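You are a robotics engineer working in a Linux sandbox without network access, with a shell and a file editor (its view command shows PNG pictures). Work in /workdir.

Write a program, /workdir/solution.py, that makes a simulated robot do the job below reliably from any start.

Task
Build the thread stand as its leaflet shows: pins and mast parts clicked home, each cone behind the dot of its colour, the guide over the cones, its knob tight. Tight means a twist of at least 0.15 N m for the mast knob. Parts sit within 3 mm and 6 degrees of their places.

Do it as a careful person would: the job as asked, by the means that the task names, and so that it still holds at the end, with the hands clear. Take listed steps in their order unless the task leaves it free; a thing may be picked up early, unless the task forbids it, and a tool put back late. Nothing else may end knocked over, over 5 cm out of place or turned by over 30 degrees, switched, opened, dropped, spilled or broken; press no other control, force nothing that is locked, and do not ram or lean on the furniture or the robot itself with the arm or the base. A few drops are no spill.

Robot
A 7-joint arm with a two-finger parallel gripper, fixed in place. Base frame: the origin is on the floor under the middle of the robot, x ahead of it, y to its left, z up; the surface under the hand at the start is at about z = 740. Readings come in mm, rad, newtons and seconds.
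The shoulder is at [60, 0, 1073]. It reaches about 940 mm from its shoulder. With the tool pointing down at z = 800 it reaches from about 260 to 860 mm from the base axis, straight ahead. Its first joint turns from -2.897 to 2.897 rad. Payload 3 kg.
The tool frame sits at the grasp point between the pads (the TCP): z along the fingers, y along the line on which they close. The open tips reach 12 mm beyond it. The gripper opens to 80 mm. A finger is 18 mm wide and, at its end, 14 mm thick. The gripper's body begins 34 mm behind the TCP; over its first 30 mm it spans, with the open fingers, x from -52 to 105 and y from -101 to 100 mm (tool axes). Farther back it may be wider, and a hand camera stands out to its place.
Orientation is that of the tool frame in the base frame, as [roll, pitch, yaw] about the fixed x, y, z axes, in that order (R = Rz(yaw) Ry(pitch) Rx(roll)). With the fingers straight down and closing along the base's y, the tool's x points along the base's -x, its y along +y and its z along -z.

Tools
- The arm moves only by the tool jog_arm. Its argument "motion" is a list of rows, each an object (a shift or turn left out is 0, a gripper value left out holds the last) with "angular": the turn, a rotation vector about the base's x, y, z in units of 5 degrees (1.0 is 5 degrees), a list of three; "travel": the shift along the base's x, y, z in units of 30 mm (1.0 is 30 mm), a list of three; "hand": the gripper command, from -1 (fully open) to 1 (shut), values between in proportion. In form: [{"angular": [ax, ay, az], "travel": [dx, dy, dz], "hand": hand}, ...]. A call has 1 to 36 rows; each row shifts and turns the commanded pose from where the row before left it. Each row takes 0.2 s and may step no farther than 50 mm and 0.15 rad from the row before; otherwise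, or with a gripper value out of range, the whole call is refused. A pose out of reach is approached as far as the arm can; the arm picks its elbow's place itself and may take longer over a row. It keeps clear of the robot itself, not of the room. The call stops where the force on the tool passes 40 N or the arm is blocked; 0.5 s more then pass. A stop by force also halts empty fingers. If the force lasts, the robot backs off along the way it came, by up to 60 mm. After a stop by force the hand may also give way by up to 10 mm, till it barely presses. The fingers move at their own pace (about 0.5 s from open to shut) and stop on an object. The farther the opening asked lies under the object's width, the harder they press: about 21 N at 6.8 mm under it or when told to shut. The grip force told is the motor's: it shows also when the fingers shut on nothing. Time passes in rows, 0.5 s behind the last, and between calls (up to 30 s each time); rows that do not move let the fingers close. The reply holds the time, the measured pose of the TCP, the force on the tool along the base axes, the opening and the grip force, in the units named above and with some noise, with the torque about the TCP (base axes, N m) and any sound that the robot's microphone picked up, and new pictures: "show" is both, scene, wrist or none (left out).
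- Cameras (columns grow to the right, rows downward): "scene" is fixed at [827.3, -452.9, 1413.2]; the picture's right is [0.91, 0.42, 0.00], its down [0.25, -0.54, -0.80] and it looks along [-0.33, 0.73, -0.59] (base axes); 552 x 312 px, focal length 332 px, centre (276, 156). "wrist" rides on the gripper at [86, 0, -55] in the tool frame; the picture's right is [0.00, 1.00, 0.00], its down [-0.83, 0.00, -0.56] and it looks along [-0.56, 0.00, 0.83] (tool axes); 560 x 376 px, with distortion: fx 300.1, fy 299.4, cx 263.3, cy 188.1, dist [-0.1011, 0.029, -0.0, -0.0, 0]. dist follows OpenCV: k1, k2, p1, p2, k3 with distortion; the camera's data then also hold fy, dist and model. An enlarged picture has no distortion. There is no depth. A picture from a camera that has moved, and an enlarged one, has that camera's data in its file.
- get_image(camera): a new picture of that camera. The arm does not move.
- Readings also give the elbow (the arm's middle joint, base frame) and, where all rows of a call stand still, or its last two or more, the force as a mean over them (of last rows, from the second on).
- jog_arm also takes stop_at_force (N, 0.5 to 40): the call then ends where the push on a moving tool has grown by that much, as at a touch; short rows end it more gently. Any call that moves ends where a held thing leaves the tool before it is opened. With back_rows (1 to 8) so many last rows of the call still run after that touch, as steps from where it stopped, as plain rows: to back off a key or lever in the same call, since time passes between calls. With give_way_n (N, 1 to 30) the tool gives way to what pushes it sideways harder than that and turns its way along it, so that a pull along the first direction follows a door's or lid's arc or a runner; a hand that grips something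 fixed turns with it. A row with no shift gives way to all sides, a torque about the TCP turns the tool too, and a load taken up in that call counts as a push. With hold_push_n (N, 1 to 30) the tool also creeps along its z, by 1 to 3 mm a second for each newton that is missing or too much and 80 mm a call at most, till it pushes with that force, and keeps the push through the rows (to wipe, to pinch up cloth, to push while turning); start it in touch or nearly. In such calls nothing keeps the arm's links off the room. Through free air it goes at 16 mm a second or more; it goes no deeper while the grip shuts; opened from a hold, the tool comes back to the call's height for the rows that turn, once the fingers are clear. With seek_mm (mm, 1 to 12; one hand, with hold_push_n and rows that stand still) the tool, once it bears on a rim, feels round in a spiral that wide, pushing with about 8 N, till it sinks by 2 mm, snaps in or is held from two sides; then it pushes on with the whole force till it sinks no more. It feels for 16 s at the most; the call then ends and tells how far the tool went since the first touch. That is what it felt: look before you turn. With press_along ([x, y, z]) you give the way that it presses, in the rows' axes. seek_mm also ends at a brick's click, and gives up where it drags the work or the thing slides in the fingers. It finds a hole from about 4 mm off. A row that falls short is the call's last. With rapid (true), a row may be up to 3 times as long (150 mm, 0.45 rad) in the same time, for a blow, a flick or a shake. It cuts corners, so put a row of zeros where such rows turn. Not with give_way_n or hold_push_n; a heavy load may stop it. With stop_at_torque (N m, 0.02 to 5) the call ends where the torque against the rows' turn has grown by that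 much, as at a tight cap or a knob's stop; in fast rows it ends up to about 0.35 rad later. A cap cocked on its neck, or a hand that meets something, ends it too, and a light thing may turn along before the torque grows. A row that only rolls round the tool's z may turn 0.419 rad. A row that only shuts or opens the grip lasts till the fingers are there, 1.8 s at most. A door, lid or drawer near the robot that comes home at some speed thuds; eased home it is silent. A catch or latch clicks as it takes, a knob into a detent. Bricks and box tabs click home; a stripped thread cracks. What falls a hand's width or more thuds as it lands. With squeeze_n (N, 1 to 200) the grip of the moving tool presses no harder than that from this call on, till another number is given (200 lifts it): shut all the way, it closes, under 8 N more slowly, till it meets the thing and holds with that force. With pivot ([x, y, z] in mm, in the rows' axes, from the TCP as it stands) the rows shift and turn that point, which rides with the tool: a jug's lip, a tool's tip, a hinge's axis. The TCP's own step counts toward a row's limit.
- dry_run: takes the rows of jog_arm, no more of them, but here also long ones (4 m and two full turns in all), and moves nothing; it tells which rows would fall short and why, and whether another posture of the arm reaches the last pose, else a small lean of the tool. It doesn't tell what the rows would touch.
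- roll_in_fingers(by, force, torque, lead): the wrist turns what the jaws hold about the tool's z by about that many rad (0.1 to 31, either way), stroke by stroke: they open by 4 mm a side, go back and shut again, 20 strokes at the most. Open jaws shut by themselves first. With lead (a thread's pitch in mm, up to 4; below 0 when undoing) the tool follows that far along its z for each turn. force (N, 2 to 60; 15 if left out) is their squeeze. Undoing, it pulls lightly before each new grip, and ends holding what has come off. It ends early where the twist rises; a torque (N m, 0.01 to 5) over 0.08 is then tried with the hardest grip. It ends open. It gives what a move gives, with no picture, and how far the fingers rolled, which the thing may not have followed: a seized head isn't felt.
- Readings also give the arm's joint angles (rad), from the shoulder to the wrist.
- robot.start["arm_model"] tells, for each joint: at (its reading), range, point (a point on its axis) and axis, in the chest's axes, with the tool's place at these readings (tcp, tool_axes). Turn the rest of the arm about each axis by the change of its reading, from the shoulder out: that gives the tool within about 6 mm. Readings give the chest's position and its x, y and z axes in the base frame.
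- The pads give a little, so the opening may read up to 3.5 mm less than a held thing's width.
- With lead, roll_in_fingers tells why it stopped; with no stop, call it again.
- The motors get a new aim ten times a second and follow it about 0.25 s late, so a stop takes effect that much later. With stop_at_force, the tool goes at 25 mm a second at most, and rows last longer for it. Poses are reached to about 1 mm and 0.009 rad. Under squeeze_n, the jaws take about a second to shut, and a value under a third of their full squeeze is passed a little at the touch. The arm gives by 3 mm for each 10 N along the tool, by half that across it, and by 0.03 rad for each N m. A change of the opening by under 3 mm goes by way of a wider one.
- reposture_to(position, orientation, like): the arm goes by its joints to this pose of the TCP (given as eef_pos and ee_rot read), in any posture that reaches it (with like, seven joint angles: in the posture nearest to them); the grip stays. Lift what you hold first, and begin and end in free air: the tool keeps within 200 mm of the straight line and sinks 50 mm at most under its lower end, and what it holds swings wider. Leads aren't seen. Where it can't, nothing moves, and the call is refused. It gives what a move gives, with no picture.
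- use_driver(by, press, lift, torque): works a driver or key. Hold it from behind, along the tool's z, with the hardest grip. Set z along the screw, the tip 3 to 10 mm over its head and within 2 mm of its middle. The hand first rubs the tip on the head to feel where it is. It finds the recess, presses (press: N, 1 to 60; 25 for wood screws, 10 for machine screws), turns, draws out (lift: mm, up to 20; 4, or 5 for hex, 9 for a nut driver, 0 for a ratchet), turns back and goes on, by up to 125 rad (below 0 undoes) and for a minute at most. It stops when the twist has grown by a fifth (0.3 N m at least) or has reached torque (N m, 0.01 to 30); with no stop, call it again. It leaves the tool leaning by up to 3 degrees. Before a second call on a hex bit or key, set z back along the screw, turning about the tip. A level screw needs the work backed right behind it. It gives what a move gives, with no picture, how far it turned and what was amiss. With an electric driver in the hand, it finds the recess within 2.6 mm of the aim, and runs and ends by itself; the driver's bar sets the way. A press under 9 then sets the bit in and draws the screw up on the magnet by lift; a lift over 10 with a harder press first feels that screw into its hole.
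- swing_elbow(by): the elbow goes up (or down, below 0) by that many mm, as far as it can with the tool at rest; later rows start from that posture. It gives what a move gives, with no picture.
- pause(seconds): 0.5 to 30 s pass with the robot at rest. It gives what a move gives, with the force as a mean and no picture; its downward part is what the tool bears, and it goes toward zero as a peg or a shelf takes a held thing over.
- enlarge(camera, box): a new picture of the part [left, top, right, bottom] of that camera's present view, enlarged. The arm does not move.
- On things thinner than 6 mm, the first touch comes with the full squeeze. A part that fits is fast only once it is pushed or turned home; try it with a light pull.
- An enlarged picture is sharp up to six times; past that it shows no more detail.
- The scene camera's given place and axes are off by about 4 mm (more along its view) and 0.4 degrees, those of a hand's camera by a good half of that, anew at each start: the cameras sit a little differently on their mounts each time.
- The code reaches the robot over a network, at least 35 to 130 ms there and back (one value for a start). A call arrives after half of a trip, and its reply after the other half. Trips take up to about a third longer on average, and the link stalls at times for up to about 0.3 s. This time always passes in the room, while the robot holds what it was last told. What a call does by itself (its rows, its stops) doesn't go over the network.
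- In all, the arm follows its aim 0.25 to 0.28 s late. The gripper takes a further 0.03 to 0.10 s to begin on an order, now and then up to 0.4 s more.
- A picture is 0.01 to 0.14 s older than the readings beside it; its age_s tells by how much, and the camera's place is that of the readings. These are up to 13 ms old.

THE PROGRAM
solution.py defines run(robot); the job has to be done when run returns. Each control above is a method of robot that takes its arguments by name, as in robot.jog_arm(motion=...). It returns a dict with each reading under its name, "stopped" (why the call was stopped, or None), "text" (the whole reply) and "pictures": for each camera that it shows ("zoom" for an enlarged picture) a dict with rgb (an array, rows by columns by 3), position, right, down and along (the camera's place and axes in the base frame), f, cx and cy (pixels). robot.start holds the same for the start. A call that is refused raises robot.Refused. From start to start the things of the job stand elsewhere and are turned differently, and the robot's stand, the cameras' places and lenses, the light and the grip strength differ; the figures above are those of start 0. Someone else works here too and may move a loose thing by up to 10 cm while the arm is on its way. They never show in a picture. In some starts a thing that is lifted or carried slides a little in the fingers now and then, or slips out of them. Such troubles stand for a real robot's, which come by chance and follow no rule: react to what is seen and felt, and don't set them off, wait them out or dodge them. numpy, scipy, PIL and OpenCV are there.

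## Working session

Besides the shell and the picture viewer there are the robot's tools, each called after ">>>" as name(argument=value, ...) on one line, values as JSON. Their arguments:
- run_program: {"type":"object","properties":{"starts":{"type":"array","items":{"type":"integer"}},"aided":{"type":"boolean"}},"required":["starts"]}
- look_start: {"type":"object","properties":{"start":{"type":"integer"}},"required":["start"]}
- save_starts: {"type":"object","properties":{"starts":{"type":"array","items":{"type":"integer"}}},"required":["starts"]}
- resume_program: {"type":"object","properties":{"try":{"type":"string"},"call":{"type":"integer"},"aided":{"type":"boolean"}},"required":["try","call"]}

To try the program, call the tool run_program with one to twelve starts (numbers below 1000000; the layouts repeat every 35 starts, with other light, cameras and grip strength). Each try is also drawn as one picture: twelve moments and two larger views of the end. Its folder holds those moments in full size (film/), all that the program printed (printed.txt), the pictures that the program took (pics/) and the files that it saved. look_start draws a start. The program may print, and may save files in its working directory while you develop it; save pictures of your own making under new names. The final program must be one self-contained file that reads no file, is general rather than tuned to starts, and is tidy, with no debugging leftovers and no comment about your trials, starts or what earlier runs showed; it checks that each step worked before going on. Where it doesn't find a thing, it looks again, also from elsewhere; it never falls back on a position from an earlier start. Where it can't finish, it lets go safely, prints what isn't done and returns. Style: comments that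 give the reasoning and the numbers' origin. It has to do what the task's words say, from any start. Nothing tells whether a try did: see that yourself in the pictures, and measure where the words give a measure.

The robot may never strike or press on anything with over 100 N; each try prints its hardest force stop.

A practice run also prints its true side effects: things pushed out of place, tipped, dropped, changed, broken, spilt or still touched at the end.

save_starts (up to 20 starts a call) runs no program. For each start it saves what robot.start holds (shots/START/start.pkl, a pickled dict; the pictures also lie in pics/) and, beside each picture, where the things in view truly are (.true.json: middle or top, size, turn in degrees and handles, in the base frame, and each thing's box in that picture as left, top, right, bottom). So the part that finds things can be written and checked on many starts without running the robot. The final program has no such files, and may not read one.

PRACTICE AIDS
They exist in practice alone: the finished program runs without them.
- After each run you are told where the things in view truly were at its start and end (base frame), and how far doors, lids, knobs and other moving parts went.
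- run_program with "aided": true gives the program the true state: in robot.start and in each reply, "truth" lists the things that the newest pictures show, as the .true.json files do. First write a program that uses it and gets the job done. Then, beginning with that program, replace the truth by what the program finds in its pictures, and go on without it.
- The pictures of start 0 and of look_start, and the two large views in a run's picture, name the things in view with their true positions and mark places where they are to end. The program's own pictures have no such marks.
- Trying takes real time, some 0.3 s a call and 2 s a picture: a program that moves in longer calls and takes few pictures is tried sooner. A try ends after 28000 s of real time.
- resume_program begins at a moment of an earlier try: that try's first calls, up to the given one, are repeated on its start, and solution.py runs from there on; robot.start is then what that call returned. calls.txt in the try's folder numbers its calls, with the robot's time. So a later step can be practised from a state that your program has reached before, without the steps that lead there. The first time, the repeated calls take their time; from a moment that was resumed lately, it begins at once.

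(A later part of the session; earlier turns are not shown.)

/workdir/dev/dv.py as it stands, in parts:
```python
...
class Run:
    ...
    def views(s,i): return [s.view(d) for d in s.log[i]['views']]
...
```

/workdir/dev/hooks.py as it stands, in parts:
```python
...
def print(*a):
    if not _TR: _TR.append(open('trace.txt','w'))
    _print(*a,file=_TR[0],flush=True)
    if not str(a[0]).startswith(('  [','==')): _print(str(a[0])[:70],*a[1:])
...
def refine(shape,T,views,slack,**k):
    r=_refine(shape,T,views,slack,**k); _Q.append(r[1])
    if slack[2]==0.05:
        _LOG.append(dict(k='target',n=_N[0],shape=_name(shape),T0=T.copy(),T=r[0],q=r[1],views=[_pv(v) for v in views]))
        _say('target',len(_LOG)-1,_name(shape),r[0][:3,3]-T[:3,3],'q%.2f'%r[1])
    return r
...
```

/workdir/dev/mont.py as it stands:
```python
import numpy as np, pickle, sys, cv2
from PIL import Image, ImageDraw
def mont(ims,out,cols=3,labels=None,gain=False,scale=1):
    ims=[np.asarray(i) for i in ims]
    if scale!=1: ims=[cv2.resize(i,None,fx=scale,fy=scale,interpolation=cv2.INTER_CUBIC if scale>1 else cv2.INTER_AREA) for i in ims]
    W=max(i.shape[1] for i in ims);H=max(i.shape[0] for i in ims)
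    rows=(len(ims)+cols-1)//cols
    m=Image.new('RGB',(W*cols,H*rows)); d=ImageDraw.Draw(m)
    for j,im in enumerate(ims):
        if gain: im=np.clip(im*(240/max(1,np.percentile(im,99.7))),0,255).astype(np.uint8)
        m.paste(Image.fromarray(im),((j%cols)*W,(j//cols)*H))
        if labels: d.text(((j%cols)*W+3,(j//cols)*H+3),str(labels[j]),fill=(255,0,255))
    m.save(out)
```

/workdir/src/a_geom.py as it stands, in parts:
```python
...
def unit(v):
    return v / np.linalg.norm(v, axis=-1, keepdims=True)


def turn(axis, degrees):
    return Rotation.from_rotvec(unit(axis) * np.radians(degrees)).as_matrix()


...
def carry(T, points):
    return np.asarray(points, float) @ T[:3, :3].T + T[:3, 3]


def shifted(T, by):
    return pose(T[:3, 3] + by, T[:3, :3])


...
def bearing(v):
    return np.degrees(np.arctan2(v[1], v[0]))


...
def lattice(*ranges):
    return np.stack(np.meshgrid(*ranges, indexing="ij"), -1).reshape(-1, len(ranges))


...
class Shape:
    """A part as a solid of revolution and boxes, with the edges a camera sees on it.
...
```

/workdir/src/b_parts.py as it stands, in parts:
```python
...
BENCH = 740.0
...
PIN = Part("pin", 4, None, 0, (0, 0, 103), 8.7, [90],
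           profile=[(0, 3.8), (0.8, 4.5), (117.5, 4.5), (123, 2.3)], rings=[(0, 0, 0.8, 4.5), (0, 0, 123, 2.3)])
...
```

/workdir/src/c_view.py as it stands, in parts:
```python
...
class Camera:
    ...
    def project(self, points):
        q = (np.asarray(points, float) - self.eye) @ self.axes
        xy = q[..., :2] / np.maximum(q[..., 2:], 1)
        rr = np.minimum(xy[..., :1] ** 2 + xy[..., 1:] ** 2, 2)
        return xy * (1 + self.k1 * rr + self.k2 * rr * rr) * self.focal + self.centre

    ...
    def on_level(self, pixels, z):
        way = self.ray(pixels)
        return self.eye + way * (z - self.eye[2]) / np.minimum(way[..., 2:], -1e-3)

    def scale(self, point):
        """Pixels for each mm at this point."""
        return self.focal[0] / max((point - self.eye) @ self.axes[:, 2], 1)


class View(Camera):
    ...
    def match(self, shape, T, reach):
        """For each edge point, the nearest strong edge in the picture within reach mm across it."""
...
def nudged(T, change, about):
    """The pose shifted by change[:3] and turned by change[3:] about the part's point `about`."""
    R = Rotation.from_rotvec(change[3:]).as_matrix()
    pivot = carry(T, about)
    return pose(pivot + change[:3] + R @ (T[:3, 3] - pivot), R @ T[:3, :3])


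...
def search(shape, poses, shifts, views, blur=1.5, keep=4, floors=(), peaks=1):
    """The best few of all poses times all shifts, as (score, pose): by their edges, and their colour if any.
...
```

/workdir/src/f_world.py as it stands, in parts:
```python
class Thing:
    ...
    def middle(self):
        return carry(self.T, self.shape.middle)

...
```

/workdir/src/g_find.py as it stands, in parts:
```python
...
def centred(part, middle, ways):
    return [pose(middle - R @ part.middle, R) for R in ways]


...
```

```bash
cd /workdir && grep -n "" runs/022_start1/trace.txt | sed -n '12,125p' | grep -v "plan .* NONE" | cut -c1-190 | cut -d: -f2- | head -75
```

```text
  [46 86s] plan 10 pin 0.0  PLATE roll 104 tilt 0 side 0 pitch 0 open 23 0.3s
  [56 98s] held 11 q68/70 foot [ -0.1  -0.1 103.3] d [-0.2 -1.  -0.1] turn 0.1 w8.6 TRUE [-0.4  0.5 -0.7] 0 -45.0 y-64
  [60 104s] DEV DROP row 1 of 7 [160.   65.  148.3]
pin: the held thing left the tool
  [72 121s] discover 12 pin True 1/1 [(206, 165, -26, 90)] [60, 54, 44, 38] 106s
  [72 121s] plan 15 pin 0  PLATE roll 3 tilt 5 side 0 pitch -5 open 23 1.2s
  [75 153s] locate 16 PIN 1 q0.78 [252.6  74.  -20.4] d [0.5 0.4 0. ] tilt 0.0 TRUE [-0.7  0.4 -0.2] 0 -45.0 y8
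  [75 153s] plan 17 pin 0.0  PLATE roll 3 tilt 5 side 0 pitch -5 open 23 0.6s
  [78 159s] locate 18 PIN 1 q0.78 [252.9  74.1 -20.4] d [ 0.3 -0.1 -0. ] tilt 0.0 TRUE [-1.   0.5 -0.2] 0 -45.0 y-77
  [78 159s] locate 19 PIN 2 q0.78 [252.7  73.8 -20.4] d [-0.3 -0.1  0. ] tilt 0.0 TRUE [-0.7  0.6 -0.2] 0 -45.0 y3
  [78 159s] plan 20 pin 0.0  PLATE roll 3 tilt 5 side 0 pitch -5 open 23 0.5s
  [92 175s] held 21 q79/79 foot [ -8.7  -0.6 101.9] d [-0.2 -0.7 -0. ] turn 0.2 w8.5 TRUE [0.9 0.1 0.2] 0 -45.0 y-133
  [96 179s] held 22 q75/80 foot [ -8.6  -0.4 102.2] d [0.1 0.1 0.3] turn 0.1 w8.5 TRUE [ 0.3  0.9 -0.8] 0 -15.0 y2
  [96 179s] target 23 PLATE [ 0.2 -0.   0. ] q0.67
  [100 183s] held 24 q73/75 foot [ -8.5  -0.7 102.3] d [ 0.1 -0.2  0.1] turn 0.1 w8.5 TRUE [ 0.8  0.5 -0.5] 0 -15.0 y29
  [100 183s] target 25 PLATE [-0.3 -0.4 -0. ] q0.52
  [110 195s] press 4 {}  foot [-96.2  -1.   -3.6] F [-0.8 -0.5  2.9] 
  [111 195s] ! jog_arm None heard: snap at [455.5 346.2 856.8] F [ 0.  -1.5 13.6] w 8.5 
  [111 197s] press 14 {} snap foot [-96.1   0.1 -15.1] F [ 0.  -1.5 13.6] 
== 1 pin None cpu 99
  [113 200s] plan 28 pin 0  PLATE roll -54 tilt 0 side 0 pitch 0 open 23 0.3s
  [116 205s] locate 29 PIN 1 q0.80 [302.6  74.2 -20.4] d [ 0.7  0.6 -0. ] tilt 0.0 TRUE [-0.3 -0.4 -0.2] 0 -45.0 y-29
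  [116 205s] plan 30 pin 0.0  PLATE roll 126 tilt 0 side 0 pitch 0 open 23 0.3s
  [119 209s] locate 31 PIN 1 q0.79 [302.6  74.2 -20.4] d [-0.1  0.  -0. ] tilt 0.0 TRUE [-0.2 -0.4 -0.2] 0 -45.0 y50
  [119 209s] locate 32 PIN 2 q0.81 [302.6  74.2 -20.4] d [ 0.1 -0.1  0. ] tilt 0.0 TRUE [-0.3 -0.3 -0.2] 0 -45.0 y23
  [119 209s] plan 33 pin 0.0  PLATE roll 133 tilt 0 side 0 pitch 0 open 23 0.2s
  [138 230s] held 34 q79/85 foot [ -0.7   0.1 103.7] d [0.1 0.5 0.2] turn 0.3 w8.4 TRUE [-0.6  0.2 -0.1] 0 -45.0 y-30
  [142 235s] DEV DROP row 2 of 8 [220.4  56.  148.8]
pin: the held thing left the tool
  [154 251s] discover 35 pin True 1/1 [(171, 17, 1, 77)] [51, 50, 49, 39] 56s
  [154 251s] plan 36 pin 0  PLATE roll 146 tilt 18 side 8 pitch 60 open 23 0.2s
  [157 285s] locate 37 PIN 1 q0.62 [225.6  42.1 -11.9] d [-0.1 -0.8  1.5] tilt 77.8 TRUE [ 9.5 -3.3 -3.2] 76 0.0 y160
  [157 285s] plan 38 pin 0.0  PLATE roll -39 tilt 10 side 7 pitch -70 open 23 0.2s
  [160 288s] locate 39 PIN 1 q0.44 [226.   42.9 -11.1] d [0.8 0.3 0.8] tilt 78.7 TRUE [ 9.  -3.4 -3.2] 76 0.0 y161
  [160 288s] locate 40 PIN 2 q0.55 [226.5  43.5 -14.9] d [ 0.8  0.1 -3.8] tilt 76.5 TRUE [ 7.7 -3.1 -1.7] 76 0.0 y161
  [160 288s] plan 41 pin 0.0  PLATE roll -38 tilt 9 side 3 pitch -70 open 23 0.1s
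  [171 302s] press 2 {'rows': 5} snap foot [139.3   1.1  18.5] F [ 0.5 -0.1  2.2] 
  [175 306s] held 42 q46/61 foot [-91.7  -1.9  37.9] d [-0.9 -1.4 -5.6] turn 0.6 w8.0 TRUE [-8.8  1.3  9.6] 76 8.0 y160
  [181 314s] held 43 q18/42 NONE w8.0 TRUE [-8.4  1.7  9.6] 3 10.0 y75
pin: it sits askew in the fingers
  [189 321s] held 44 q27/61 foot [-88.8  -1.7  41.3] d [2.9 0.2 3.4] turn 2.3 w8.0 TRUE [-10.3   1.3   8.5] 3 10.0 y2
  [189 321s] target 45 PLATE [-0.1  0.2  0. ] q0.48
  [192 324s] ! jog_arm stopped in row 4: the force on the tool changed by as much as was asked; the commanded pose now lies on the row's line, as far along as the tool got  at [506.2 298.
pin: it met its seat too early
  [203 338s] held 46 q59/73 foot [-90.   -1.5  41.9] d [11.3  0.4 -4.5] turn 0.1 w8.0 TRUE [-9.   1.   7.8] 1 10.0 y123
  [203 338s] target 47 PLATE [ 0.  -0.2 -0. ] q0.47
  [204 338s] ! jog_arm stopped in row 5: the force on the tool changed by as much as was asked; the commanded pose now lies on the row's line, as far along as the tool got  at [507.8 298.
pin: it met its seat too early
  [206 343s] plan 60 pin 0.0  PLATE roll -27 tilt 0 side 0 pitch 0 open 23 0.2s
  [208 346s] ! jog_arm stopped in row 6: the force on the tool changed by as much as was asked; the commanded pose now lies on the row's line, as far along as the tool got  at [485.7  87.
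  [210 351s] plan 63 pin 0  PLATE roll -42 tilt 0 side 0 pitch 0 open 23 0.2s
  [213 357s] locate 64 PIN 1 q0.78 [  98.7 -162.4  -20.5] d [-2.   4.1 -0. ] tilt 0.0 TRUE [-0.7 -0.2 -0.3] 0 -19.0 y-21
  [213 357s] plan 65 pin 0.0  PLATE roll 63 tilt 0 side 0 pitch 0 open 23 0.2s
  [216 360s] locate 66 PIN 1 q0.70 [  98.8 -162.5  -20.5] d [ 0.1 -0.2 -0. ] tilt 0.0 TRUE [-0.8 -0.1 -0.3] 0 -19.0 y-20
  [216 360s] locate 67 PIN 2 q0.74 [  98.7 -162.4  -20.5] d [-0.   0.2 -0. ] tilt 0.0 TRUE [-0.7 -0.2 -0.3] 0 -19.0 y-21
  [216 360s] plan 68 pin 0.0  PLATE roll 66 tilt 0 side 0 pitch 0 open 23 0.2s
  [232 378s] held 69 q64/69 foot [ -0.1  -0.7 103.6] d [-0.5 -0.2  0.7] turn 0.3 w8.4 TRUE [ 0.5  0.3 -0. ] 0 -19.0 y-75
  [238 383s] held 70 q80/80 foot [  0.3  -0.5 103.5] d [ 0.3  0.2 -0.1] turn 0.2 w8.4 TRUE [ 0.2  0.5 -0.4] 0 6.0 y84
  [238 383s] target 71 PLATE [0.3 0.4 0. ] q0.70
  [242 387s] held 72 q74/75 foot [  0.2  -0.4 103.5] d [-0.   0.1 -0.1] turn 0.0 w8.4 TRUE [ 0.5  0.2 -0.5] 0 6.0 y82
  [242 387s] target 73 PLATE [ 0.3 -0.1 -0. ] q0.69
  [247 394s] press 4 {}  foot [-30.3  -0.5  -3.7] F [-0.1 -0.5  3.2] 
  [248 394s] ! jog_arm None heard: snap at [502.4 298.1 857.7] F [-2.1 -1.1 13. ] w 8.4 
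  [248 397s] press 14 {} snap foot [-29.7   0.2 -15. ] F [-2.1 -1.1 13. ] 
== 16 black mast None cpu 148
  [250 400s] plan 74 black mast 0  PLATE roll 35 tilt 0 side 0 pitch 0 open 31 0.1s
  [253 404s] locate 75 MAST 1 q0.83 [243.3   9.1 -17.2] d [ 0.8 -0.2 -0. ] tilt 0.0
  [253 404s] plan 76 black mast 0.0  PLATE roll 126 tilt 0 side 0 pitch 0 open 31 0.0s
  [256 407s] locate 77 MAST 1 q0.80 [243.3   9.2 -17.2] d [ 0.1  0.1 -0. ] tilt 0.0
  [256 407s] locate 78 MAST 2 q0.83 [243.3   9.1 -17.2] d [-0.1 -0.  -0. ] tilt 0.0
  [256 407s] plan 79 black mast 0.0  PLATE roll 125 tilt 0 side 0 pitch 0 open 31 0.0s
  [270 423s] held 80 q85/88 foot [ -0.1  -0.4 107.5] d [-0.6  0.1  0.1] turn 0.6 w16.6
  [274 428s] DEV DROP row 3 of 6 [123.   32.2 158.7]
black mast: the held thing left the tool
  [286 444s] discover 81 black mast True 1/1 [(119, -10, 13, 90)] [72, 60, 49, 45] 29s
```

```bash
cd /workdir && export OMP_NUM_THREADS=1 && cat > /tmp/p2.py <<'E'
exec(open('/workdir/dev/dv.py').read())
ims=[];lab=[];L=[]
for s in (1,2,3,5):
    R=Run('022_start%d'%s); seen=[]
    for i,e in enumerate(R.log):
        if e['k']=='locate' and e['T0'][2,2]<.7 and len(e['views'])==2:
            part=globals()[e['shape']]; m=carry(e['T'],part.middle)
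            L.append((s,i))
            if all(math.dist(m,p)>45 or n!=e['shape'] for p,n in seen):
                seen.append((m,e['shape'])); ims+=R.ims(i); lab+=['%d:%d q%.2f'%(s,i,e['q'])]*2
print(L)
mont(ims[:20],'/workdir/pics/a.png',4,lab,scale=.85)
E
python3 /tmp/p2.py
```

```text
[(1, 40), (1, 88), (1, 98), (1, 101), (1, 124), (1, 136), (1, 155), (1, 193), (1, 205), (2, 65), (2, 77), (2, 89), (2, 101), (2, 113), (2, 125), (2, 137), (2, 148), (3, 85), (3, 97), (3, 107), (5, 17), (5, 72), (5, 85), (5, 89), (5, 111), (5, 123), (5, 135), (5, 147), (5, 163), (5, 186), (5, 198)]
```

View /workdir/pics/a.png

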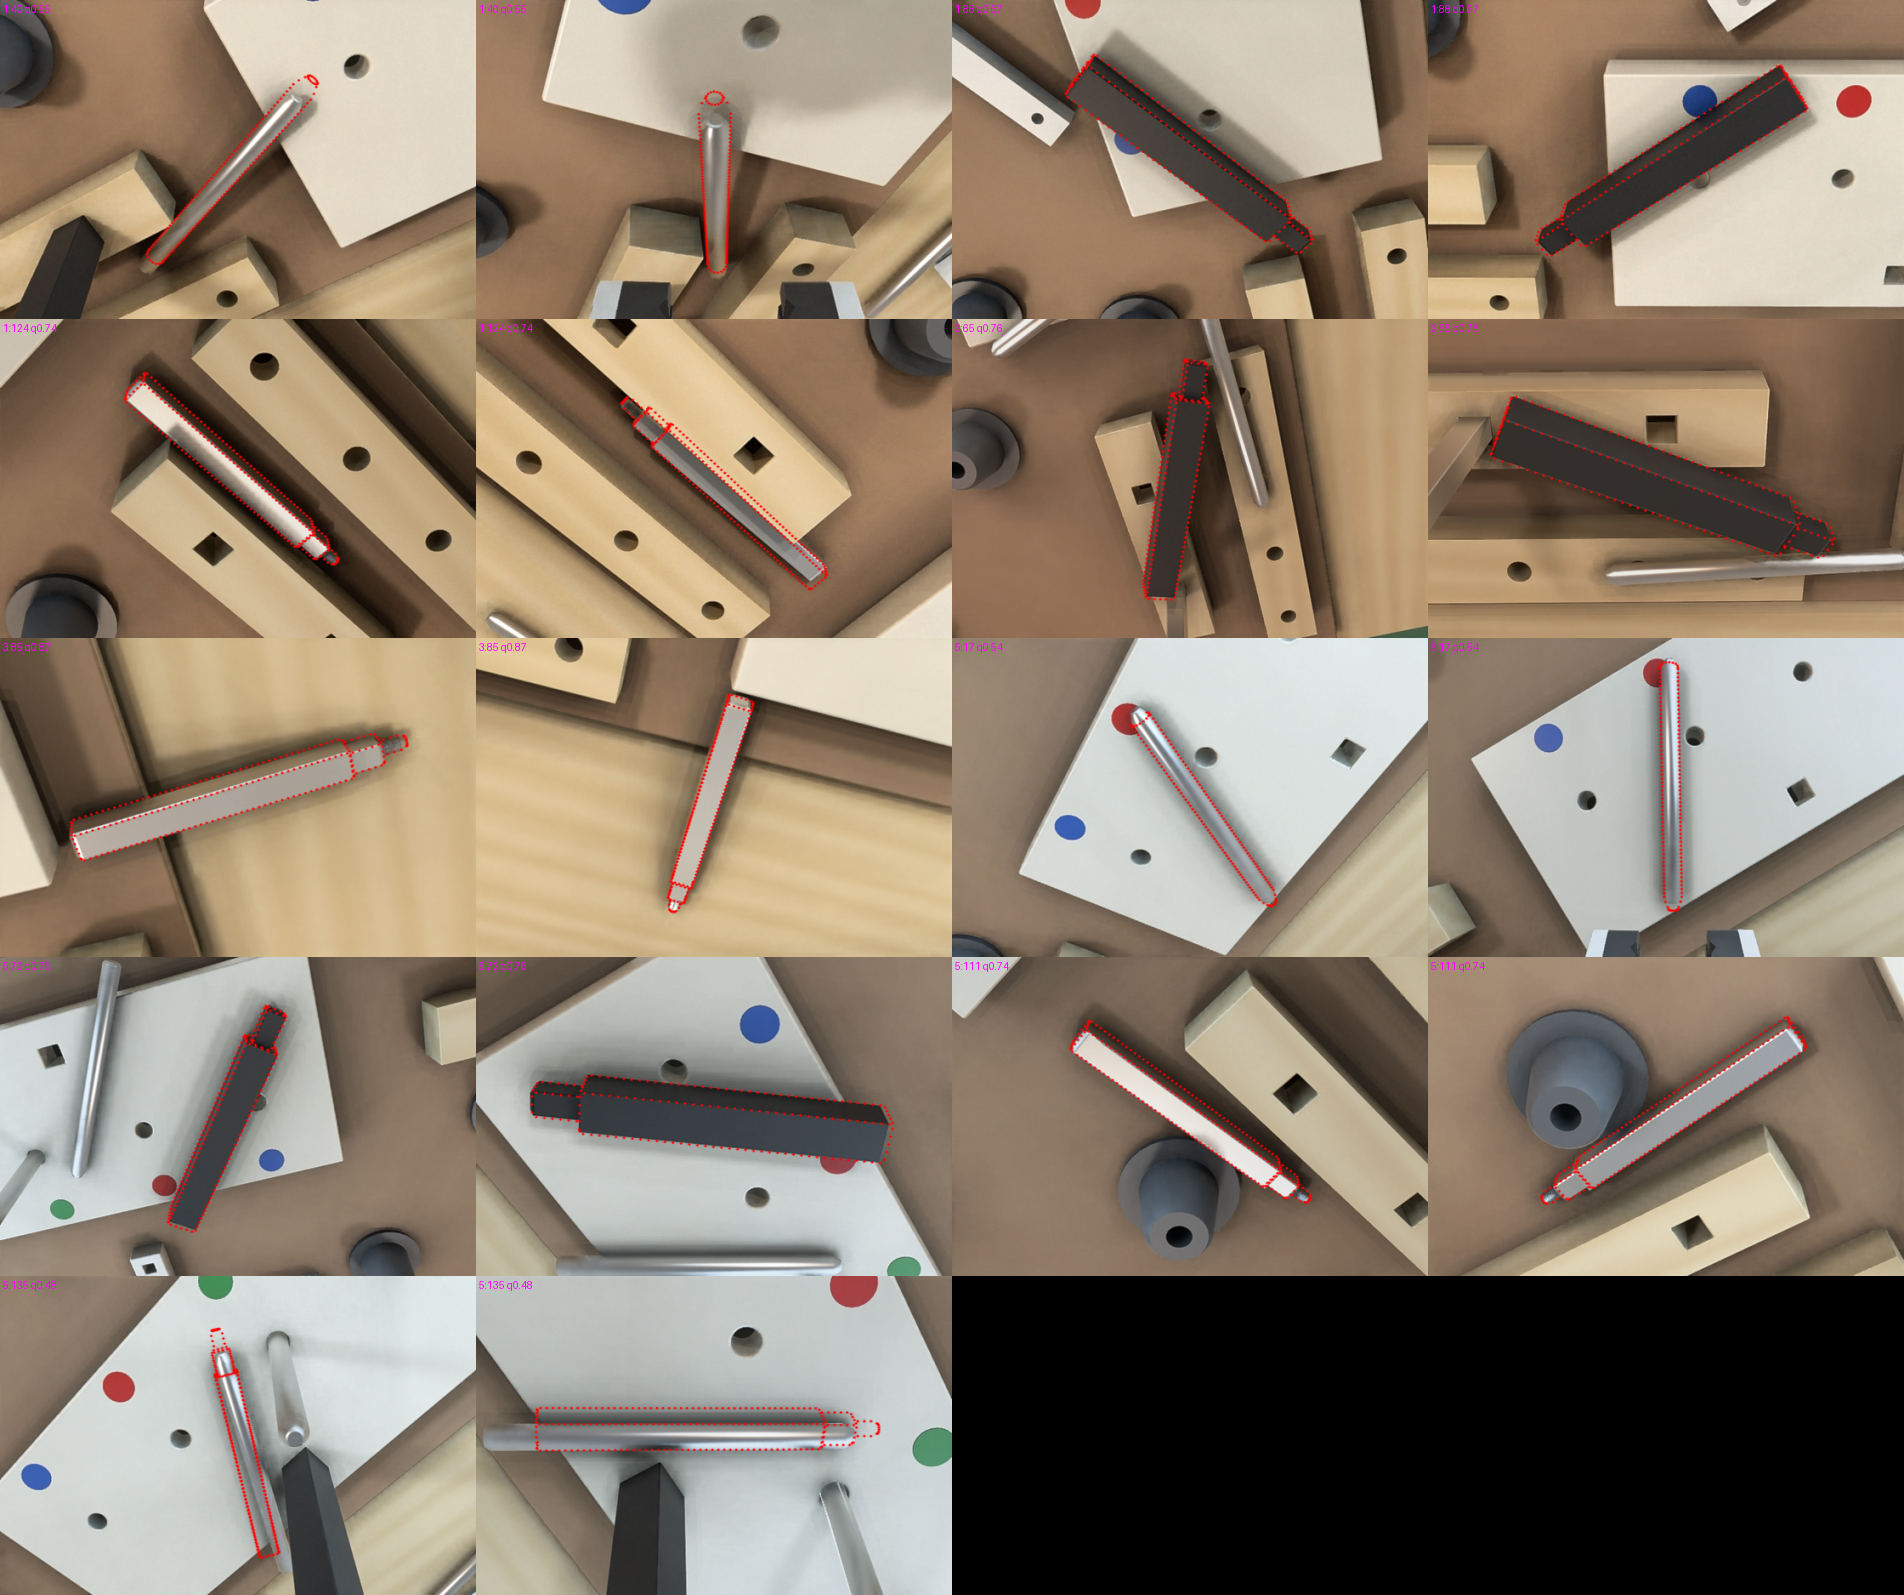

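```bash
cd /workdir && export OMP_NUM_THREADS=1 && cat > /tmp/p3.py <<'E'
exec(open('/workdir/dev/dv.py').read())
TIP=Shape([(111,4.5),(117.5,4.5),(123,2.3)],rings=[(0,0,123,2.3)],step=.7)
FOOT=Shape([(0,3.8),(0.8,4.5),(12,4.5)],rings=[(0,0,.8,4.5)],step=.7)
def ev(part,T,views,tol):
    tot=0
    for v in views:
        p,f,n,s=v.match(part,T,1.0); px=v.project(carry(T,p))
        err=((f-px)*n).sum(1)/v.scale(carry(T,part.middle))
        tot+=(s/(1+(err/tol)**4)-.5)[np.abs(p[:,2]-part.middle[2])>part.height/2-(8 if part is PIN else 22)].sum()
    return tot
def ends(T,views):
    out=[]
    for flip in (0,np.pi):
        U=nudged(T,np.r_[0,0,0,flip*unit(np.cross(T[:3,2],np.cross(Z,T[:3,2])))],PIN.middle)
        R=U[:3,:3]; sh=lattice((-1.5,0,1.5),[0],np.arange(-20,20.1,1))@np.c_[unit(np.cross(Z,R[:,2])),Z,R[:,2]].T
        r=[]
        for S in (TIP,FOOT):
            fits=[refine(S,g,views,(2,2,1,.1,.1,.1),reach=(1.5,1,.7,.5)) for _,g in search(S,[U],sh,views,blur=.6,keep=3,peaks=3)]
            V,q=max(fits,key=lambda f:f[1],default=(U,0)); r.append((round(q,2),round((V[:3,3]-U[:3,3])@T[:3,2],1)))
        out.append(r)
    return out
def lab(r,i,k,a,b,z,up=1):
    R=Run(r); vs=R.views(i); A,B=[vs[k].on_level(np.array(p,float)/.85,BENCH+z) for p in (a,b)]
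    T=centred(PIN,(A+B)/2,[turn(Z,bearing(B-A)+90)@turn(X,90)])[0]
    for v in vs: v.screen=[]
    return refine(PIN,T,vs,(6,6,3,3,3,10),reach=(4,3,2,1.2,.7,.5))[0],vs
C=[]
for s,i in [(1,40),(1,88),(1,124),(2,65),(3,85),(3,107),(5,17),(5,72),(5,111)]:
    R=Run('022_start%d'%s); e=R.log[i]; C.append(('%d:%d'%(s,i),globals()[e['shape']],e['T'],R.views(i)))
C.append(('5:72p',PIN,*lab('022_start5',72,0,(112,962-957),(78,1175-957),36.5)))
C.append(('5:135p',PIN,*lab('022_start5',135,0,(283,1568-1276),(222,1348-1276),36.5)))
C.append(('2:65p',PIN,*lab('022_start2',65,0,(1205-952,300-319),(1263-952,505-319),33)))
for n,part,T,vs in C:
    out=[]
    for flip in (0,np.pi):
        U=nudged(T,np.r_[0,0,0,flip*unit(np.cross(T[:3,2],np.cross(Z,T[:3,2])))],part.middle)
        by=np.arange(-24,24.1,1); 
        for tol in (.7,):
            sc=[ev(part,shifted(U,b*T[:3,2]),vs,tol) for b in by]; out.append((by[np.argmax(sc)].item(),round(float(max(sc)),1)))
    print(n,part.name,out,*( [[[(float(a),float(b)) for a,b in r] for r in ends(T,vs)]] if part is PIN else []))
E
python3 /tmp/p3.py
```

```text
Traceback (most recent call last):
  File "/tmp/p3.py", line 40, in <module>
    print(n,part.name,out,*( [[[(float(a),float(b)) for a,b in r] for r in ends(T,vs)]] if part is PIN else []))
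                                                                           ~~~~^^^^^^
  File "/tmp/p3.py", line 18, in ends
    fits=[refine(S,g,views,(2,2,1,.1,.1,.1),reach=(1.5,1,.7,.5)) for _,g in search(S,[U],sh,views,blur=.6,keep=3,peaks=3)]
                                                                            ~~~~~~^^^^^^^^^^^^^^^^^^^^^^^^^^^^^^^^^^^^^^^
  File "/workdir/src/c_view.py", line 234, in search
    cores = [view.project(carry(T, shape.core) + shifts[:, None]) for view in views]
                                   ^^^^^^^^^^
AttributeError: 'Shape' object has no attribute 'core'
```

```bash
cd /workdir && export OMP_NUM_THREADS=1 && sed -i 's/^def ev(/TIP.paint_at=FOOT.paint_at=lambda T:None\ndef ev(/' /tmp/p3.py && python3 /tmp/p3.py
```

```text
1:40 pin [(-9.0, 21.6), (-12.0, 5.1)] [[(0.55, -10.6), (0.71, 3.3)], [(0.62, 0.6), (0.55, -16.7)]]
1:88 black mast [(0.0, 58.3), (18.0, 23.7)]
1:124 mast extension [(0.0, 51.2), (0.0, -1.0)]
2:65 black mast [(0.0, 50.6), (18.0, -11.8)]
3:85 mast extension [(0.0, 53.7), (-20.0, 1.0)]
3:107 mast extension [(2.0, 34.9), (-17.0, 36.5)]
5:17 pin [(0.0, 1.5), (-3.0, 12.5)] [[(0.32, -3.5), (0.43, 3.3)], [(0.52, -2.9), (0.39, -3.1)]]
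5:72 black mast [(0.0, 45.4), (18.0, 5.3)]
5:111 mast extension [(1.0, 53.7), (-19.0, -7.7)]
5:72p pin [(0.0, 5.8), (1.0, 7.2)] [[(0.41, -0.4), (0.6, 0.1)], [(0.54, 1.1), (0.57, -18.7)]]
5:135p pin [(0.0, 11.2), (0.0, 2.3)] [[(0.59, 0.1), (0.64, 9.9)], [(0.52, 0.0), (0.39, -10.2)]]
2:65p pin [(-4.0, 13.0), (-7.0, 6.0)] [[(0.64, -4.1), (0.72, -5.0)], [(0.56, -5.3), (0.57, -7.0)]]
```

```bash
cd /workdir && export OMP_NUM_THREADS=1 && awk '/discover 143/,/discover 159/' runs/022_start2/trace.txt | cut -c1-180 | grep -v NONE | head -30; python3 - <<'E'
exec(open('/workdir/dev/dv.py').read())
R=Run('022_start2'); ims=R.ims(157 if R.log[157]['k']=='locate' else 158)+R.ims(159)+R.ims(161)[:2]
mont(ims,'/workdir/pics/a.png',3)
E
```

```text
  [372 799s] discover 143 black mast True 1/1 [(281, 13, 6, 94)] [62, 59, 48, 46] 73s
black mast: none is found that can be taken
  [374 831s] plan 144 black mast 0  PLATE roll 87 tilt 36 side 10 pitch 60 open 31 0.1s
  [377 834s] locate 145 MAST 1 q0.53 [336.9 -10.    3.2] d [ 0.1  6.9 -8.3] tilt 90.0
  [377 834s] plan 146 black mast 0.0  PLATE roll 89 tilt 36 side 10 pitch 55 open 31 0.1s
  [380 838s] locate 147 MAST 1 q0.70 [335.7 -10.8  12.3] d [-1.4  0.2  9.1] tilt 96.0
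  [380 838s] locate 148 MAST 2 q0.57 [335.1 -11.8  10. ] d [-1.1 -0.3 -2.3] tilt 93.6
  [380 838s] plan 149 black mast 0.0  PLATE roll 88 tilt 40 side 10 pitch 55 open 31 0.1s
  [396 856s] held 150 q51/51 foot [81.7 -0.3 66.4] d [-0.6  0.4  0.3] turn 0.3 w16.7
  [398 861s] SHORT row 1 [0.24, 0.78, 0.43, 1.56, 0.7, 1.19, -2.14]
  [403 865s] held 151 q37/44 foot [94.1 -0.2 74.5] d [12.4  0.1  8.1] turn 0.2 w16.7
  [403 865s] target 152 PLATE [0. 0. 0.] q0.00
  [413 876s] held 153 q44/45 foot [94.5  0.1 73.7] d [ 0.4  0.3 -0.8] turn 0.5 w16.7
  [413 876s] target 154 PLATE [0. 0. 0.] q0.00
  [419 882s] held 155 q45/45 foot [94.5 -0.3 73.6] d [ 0.  -0.4 -0.1] turn 0.2 w16.7
  [419 882s] target 156 PLATE [0. 0. 0.] q0.00
  [424 889s] press 4 {}  foot [  2.5  55.9 -16.6] F [-0.5  0.2  0.1] 
  [425 892s] press 16 {}  foot [  2.2  55.8 -57.8] F [-3.5 -3.3 16.5] 
  [426 894s] press 22 {}  foot [  2.3  56.7 -57.9] F [-2.8 -3.  23.5] 
  [427 894s] ! jog_arm stopped in row 2: the force on the tool changed by as much as was asked; the commanded pose now lies on the row's line, as far along as the tool got  at [533
== 17 mast extension None cpu 401
  [429 899s] plan 157 mast extension 0  MAST roll 115 tilt 0 side -0 pitch 0 open 23 0.0s
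  [432 904s] locate 158 EXTENSION 1 q0.31 [317.9  11.4 -27. ] d [ 3.7 -3.9  0. ] tilt 0.0
mast extension: it is not where it was
  [444 924s] discover 159 mast extension True 0/1 [] [42, 30, 28, 27] 36s
```

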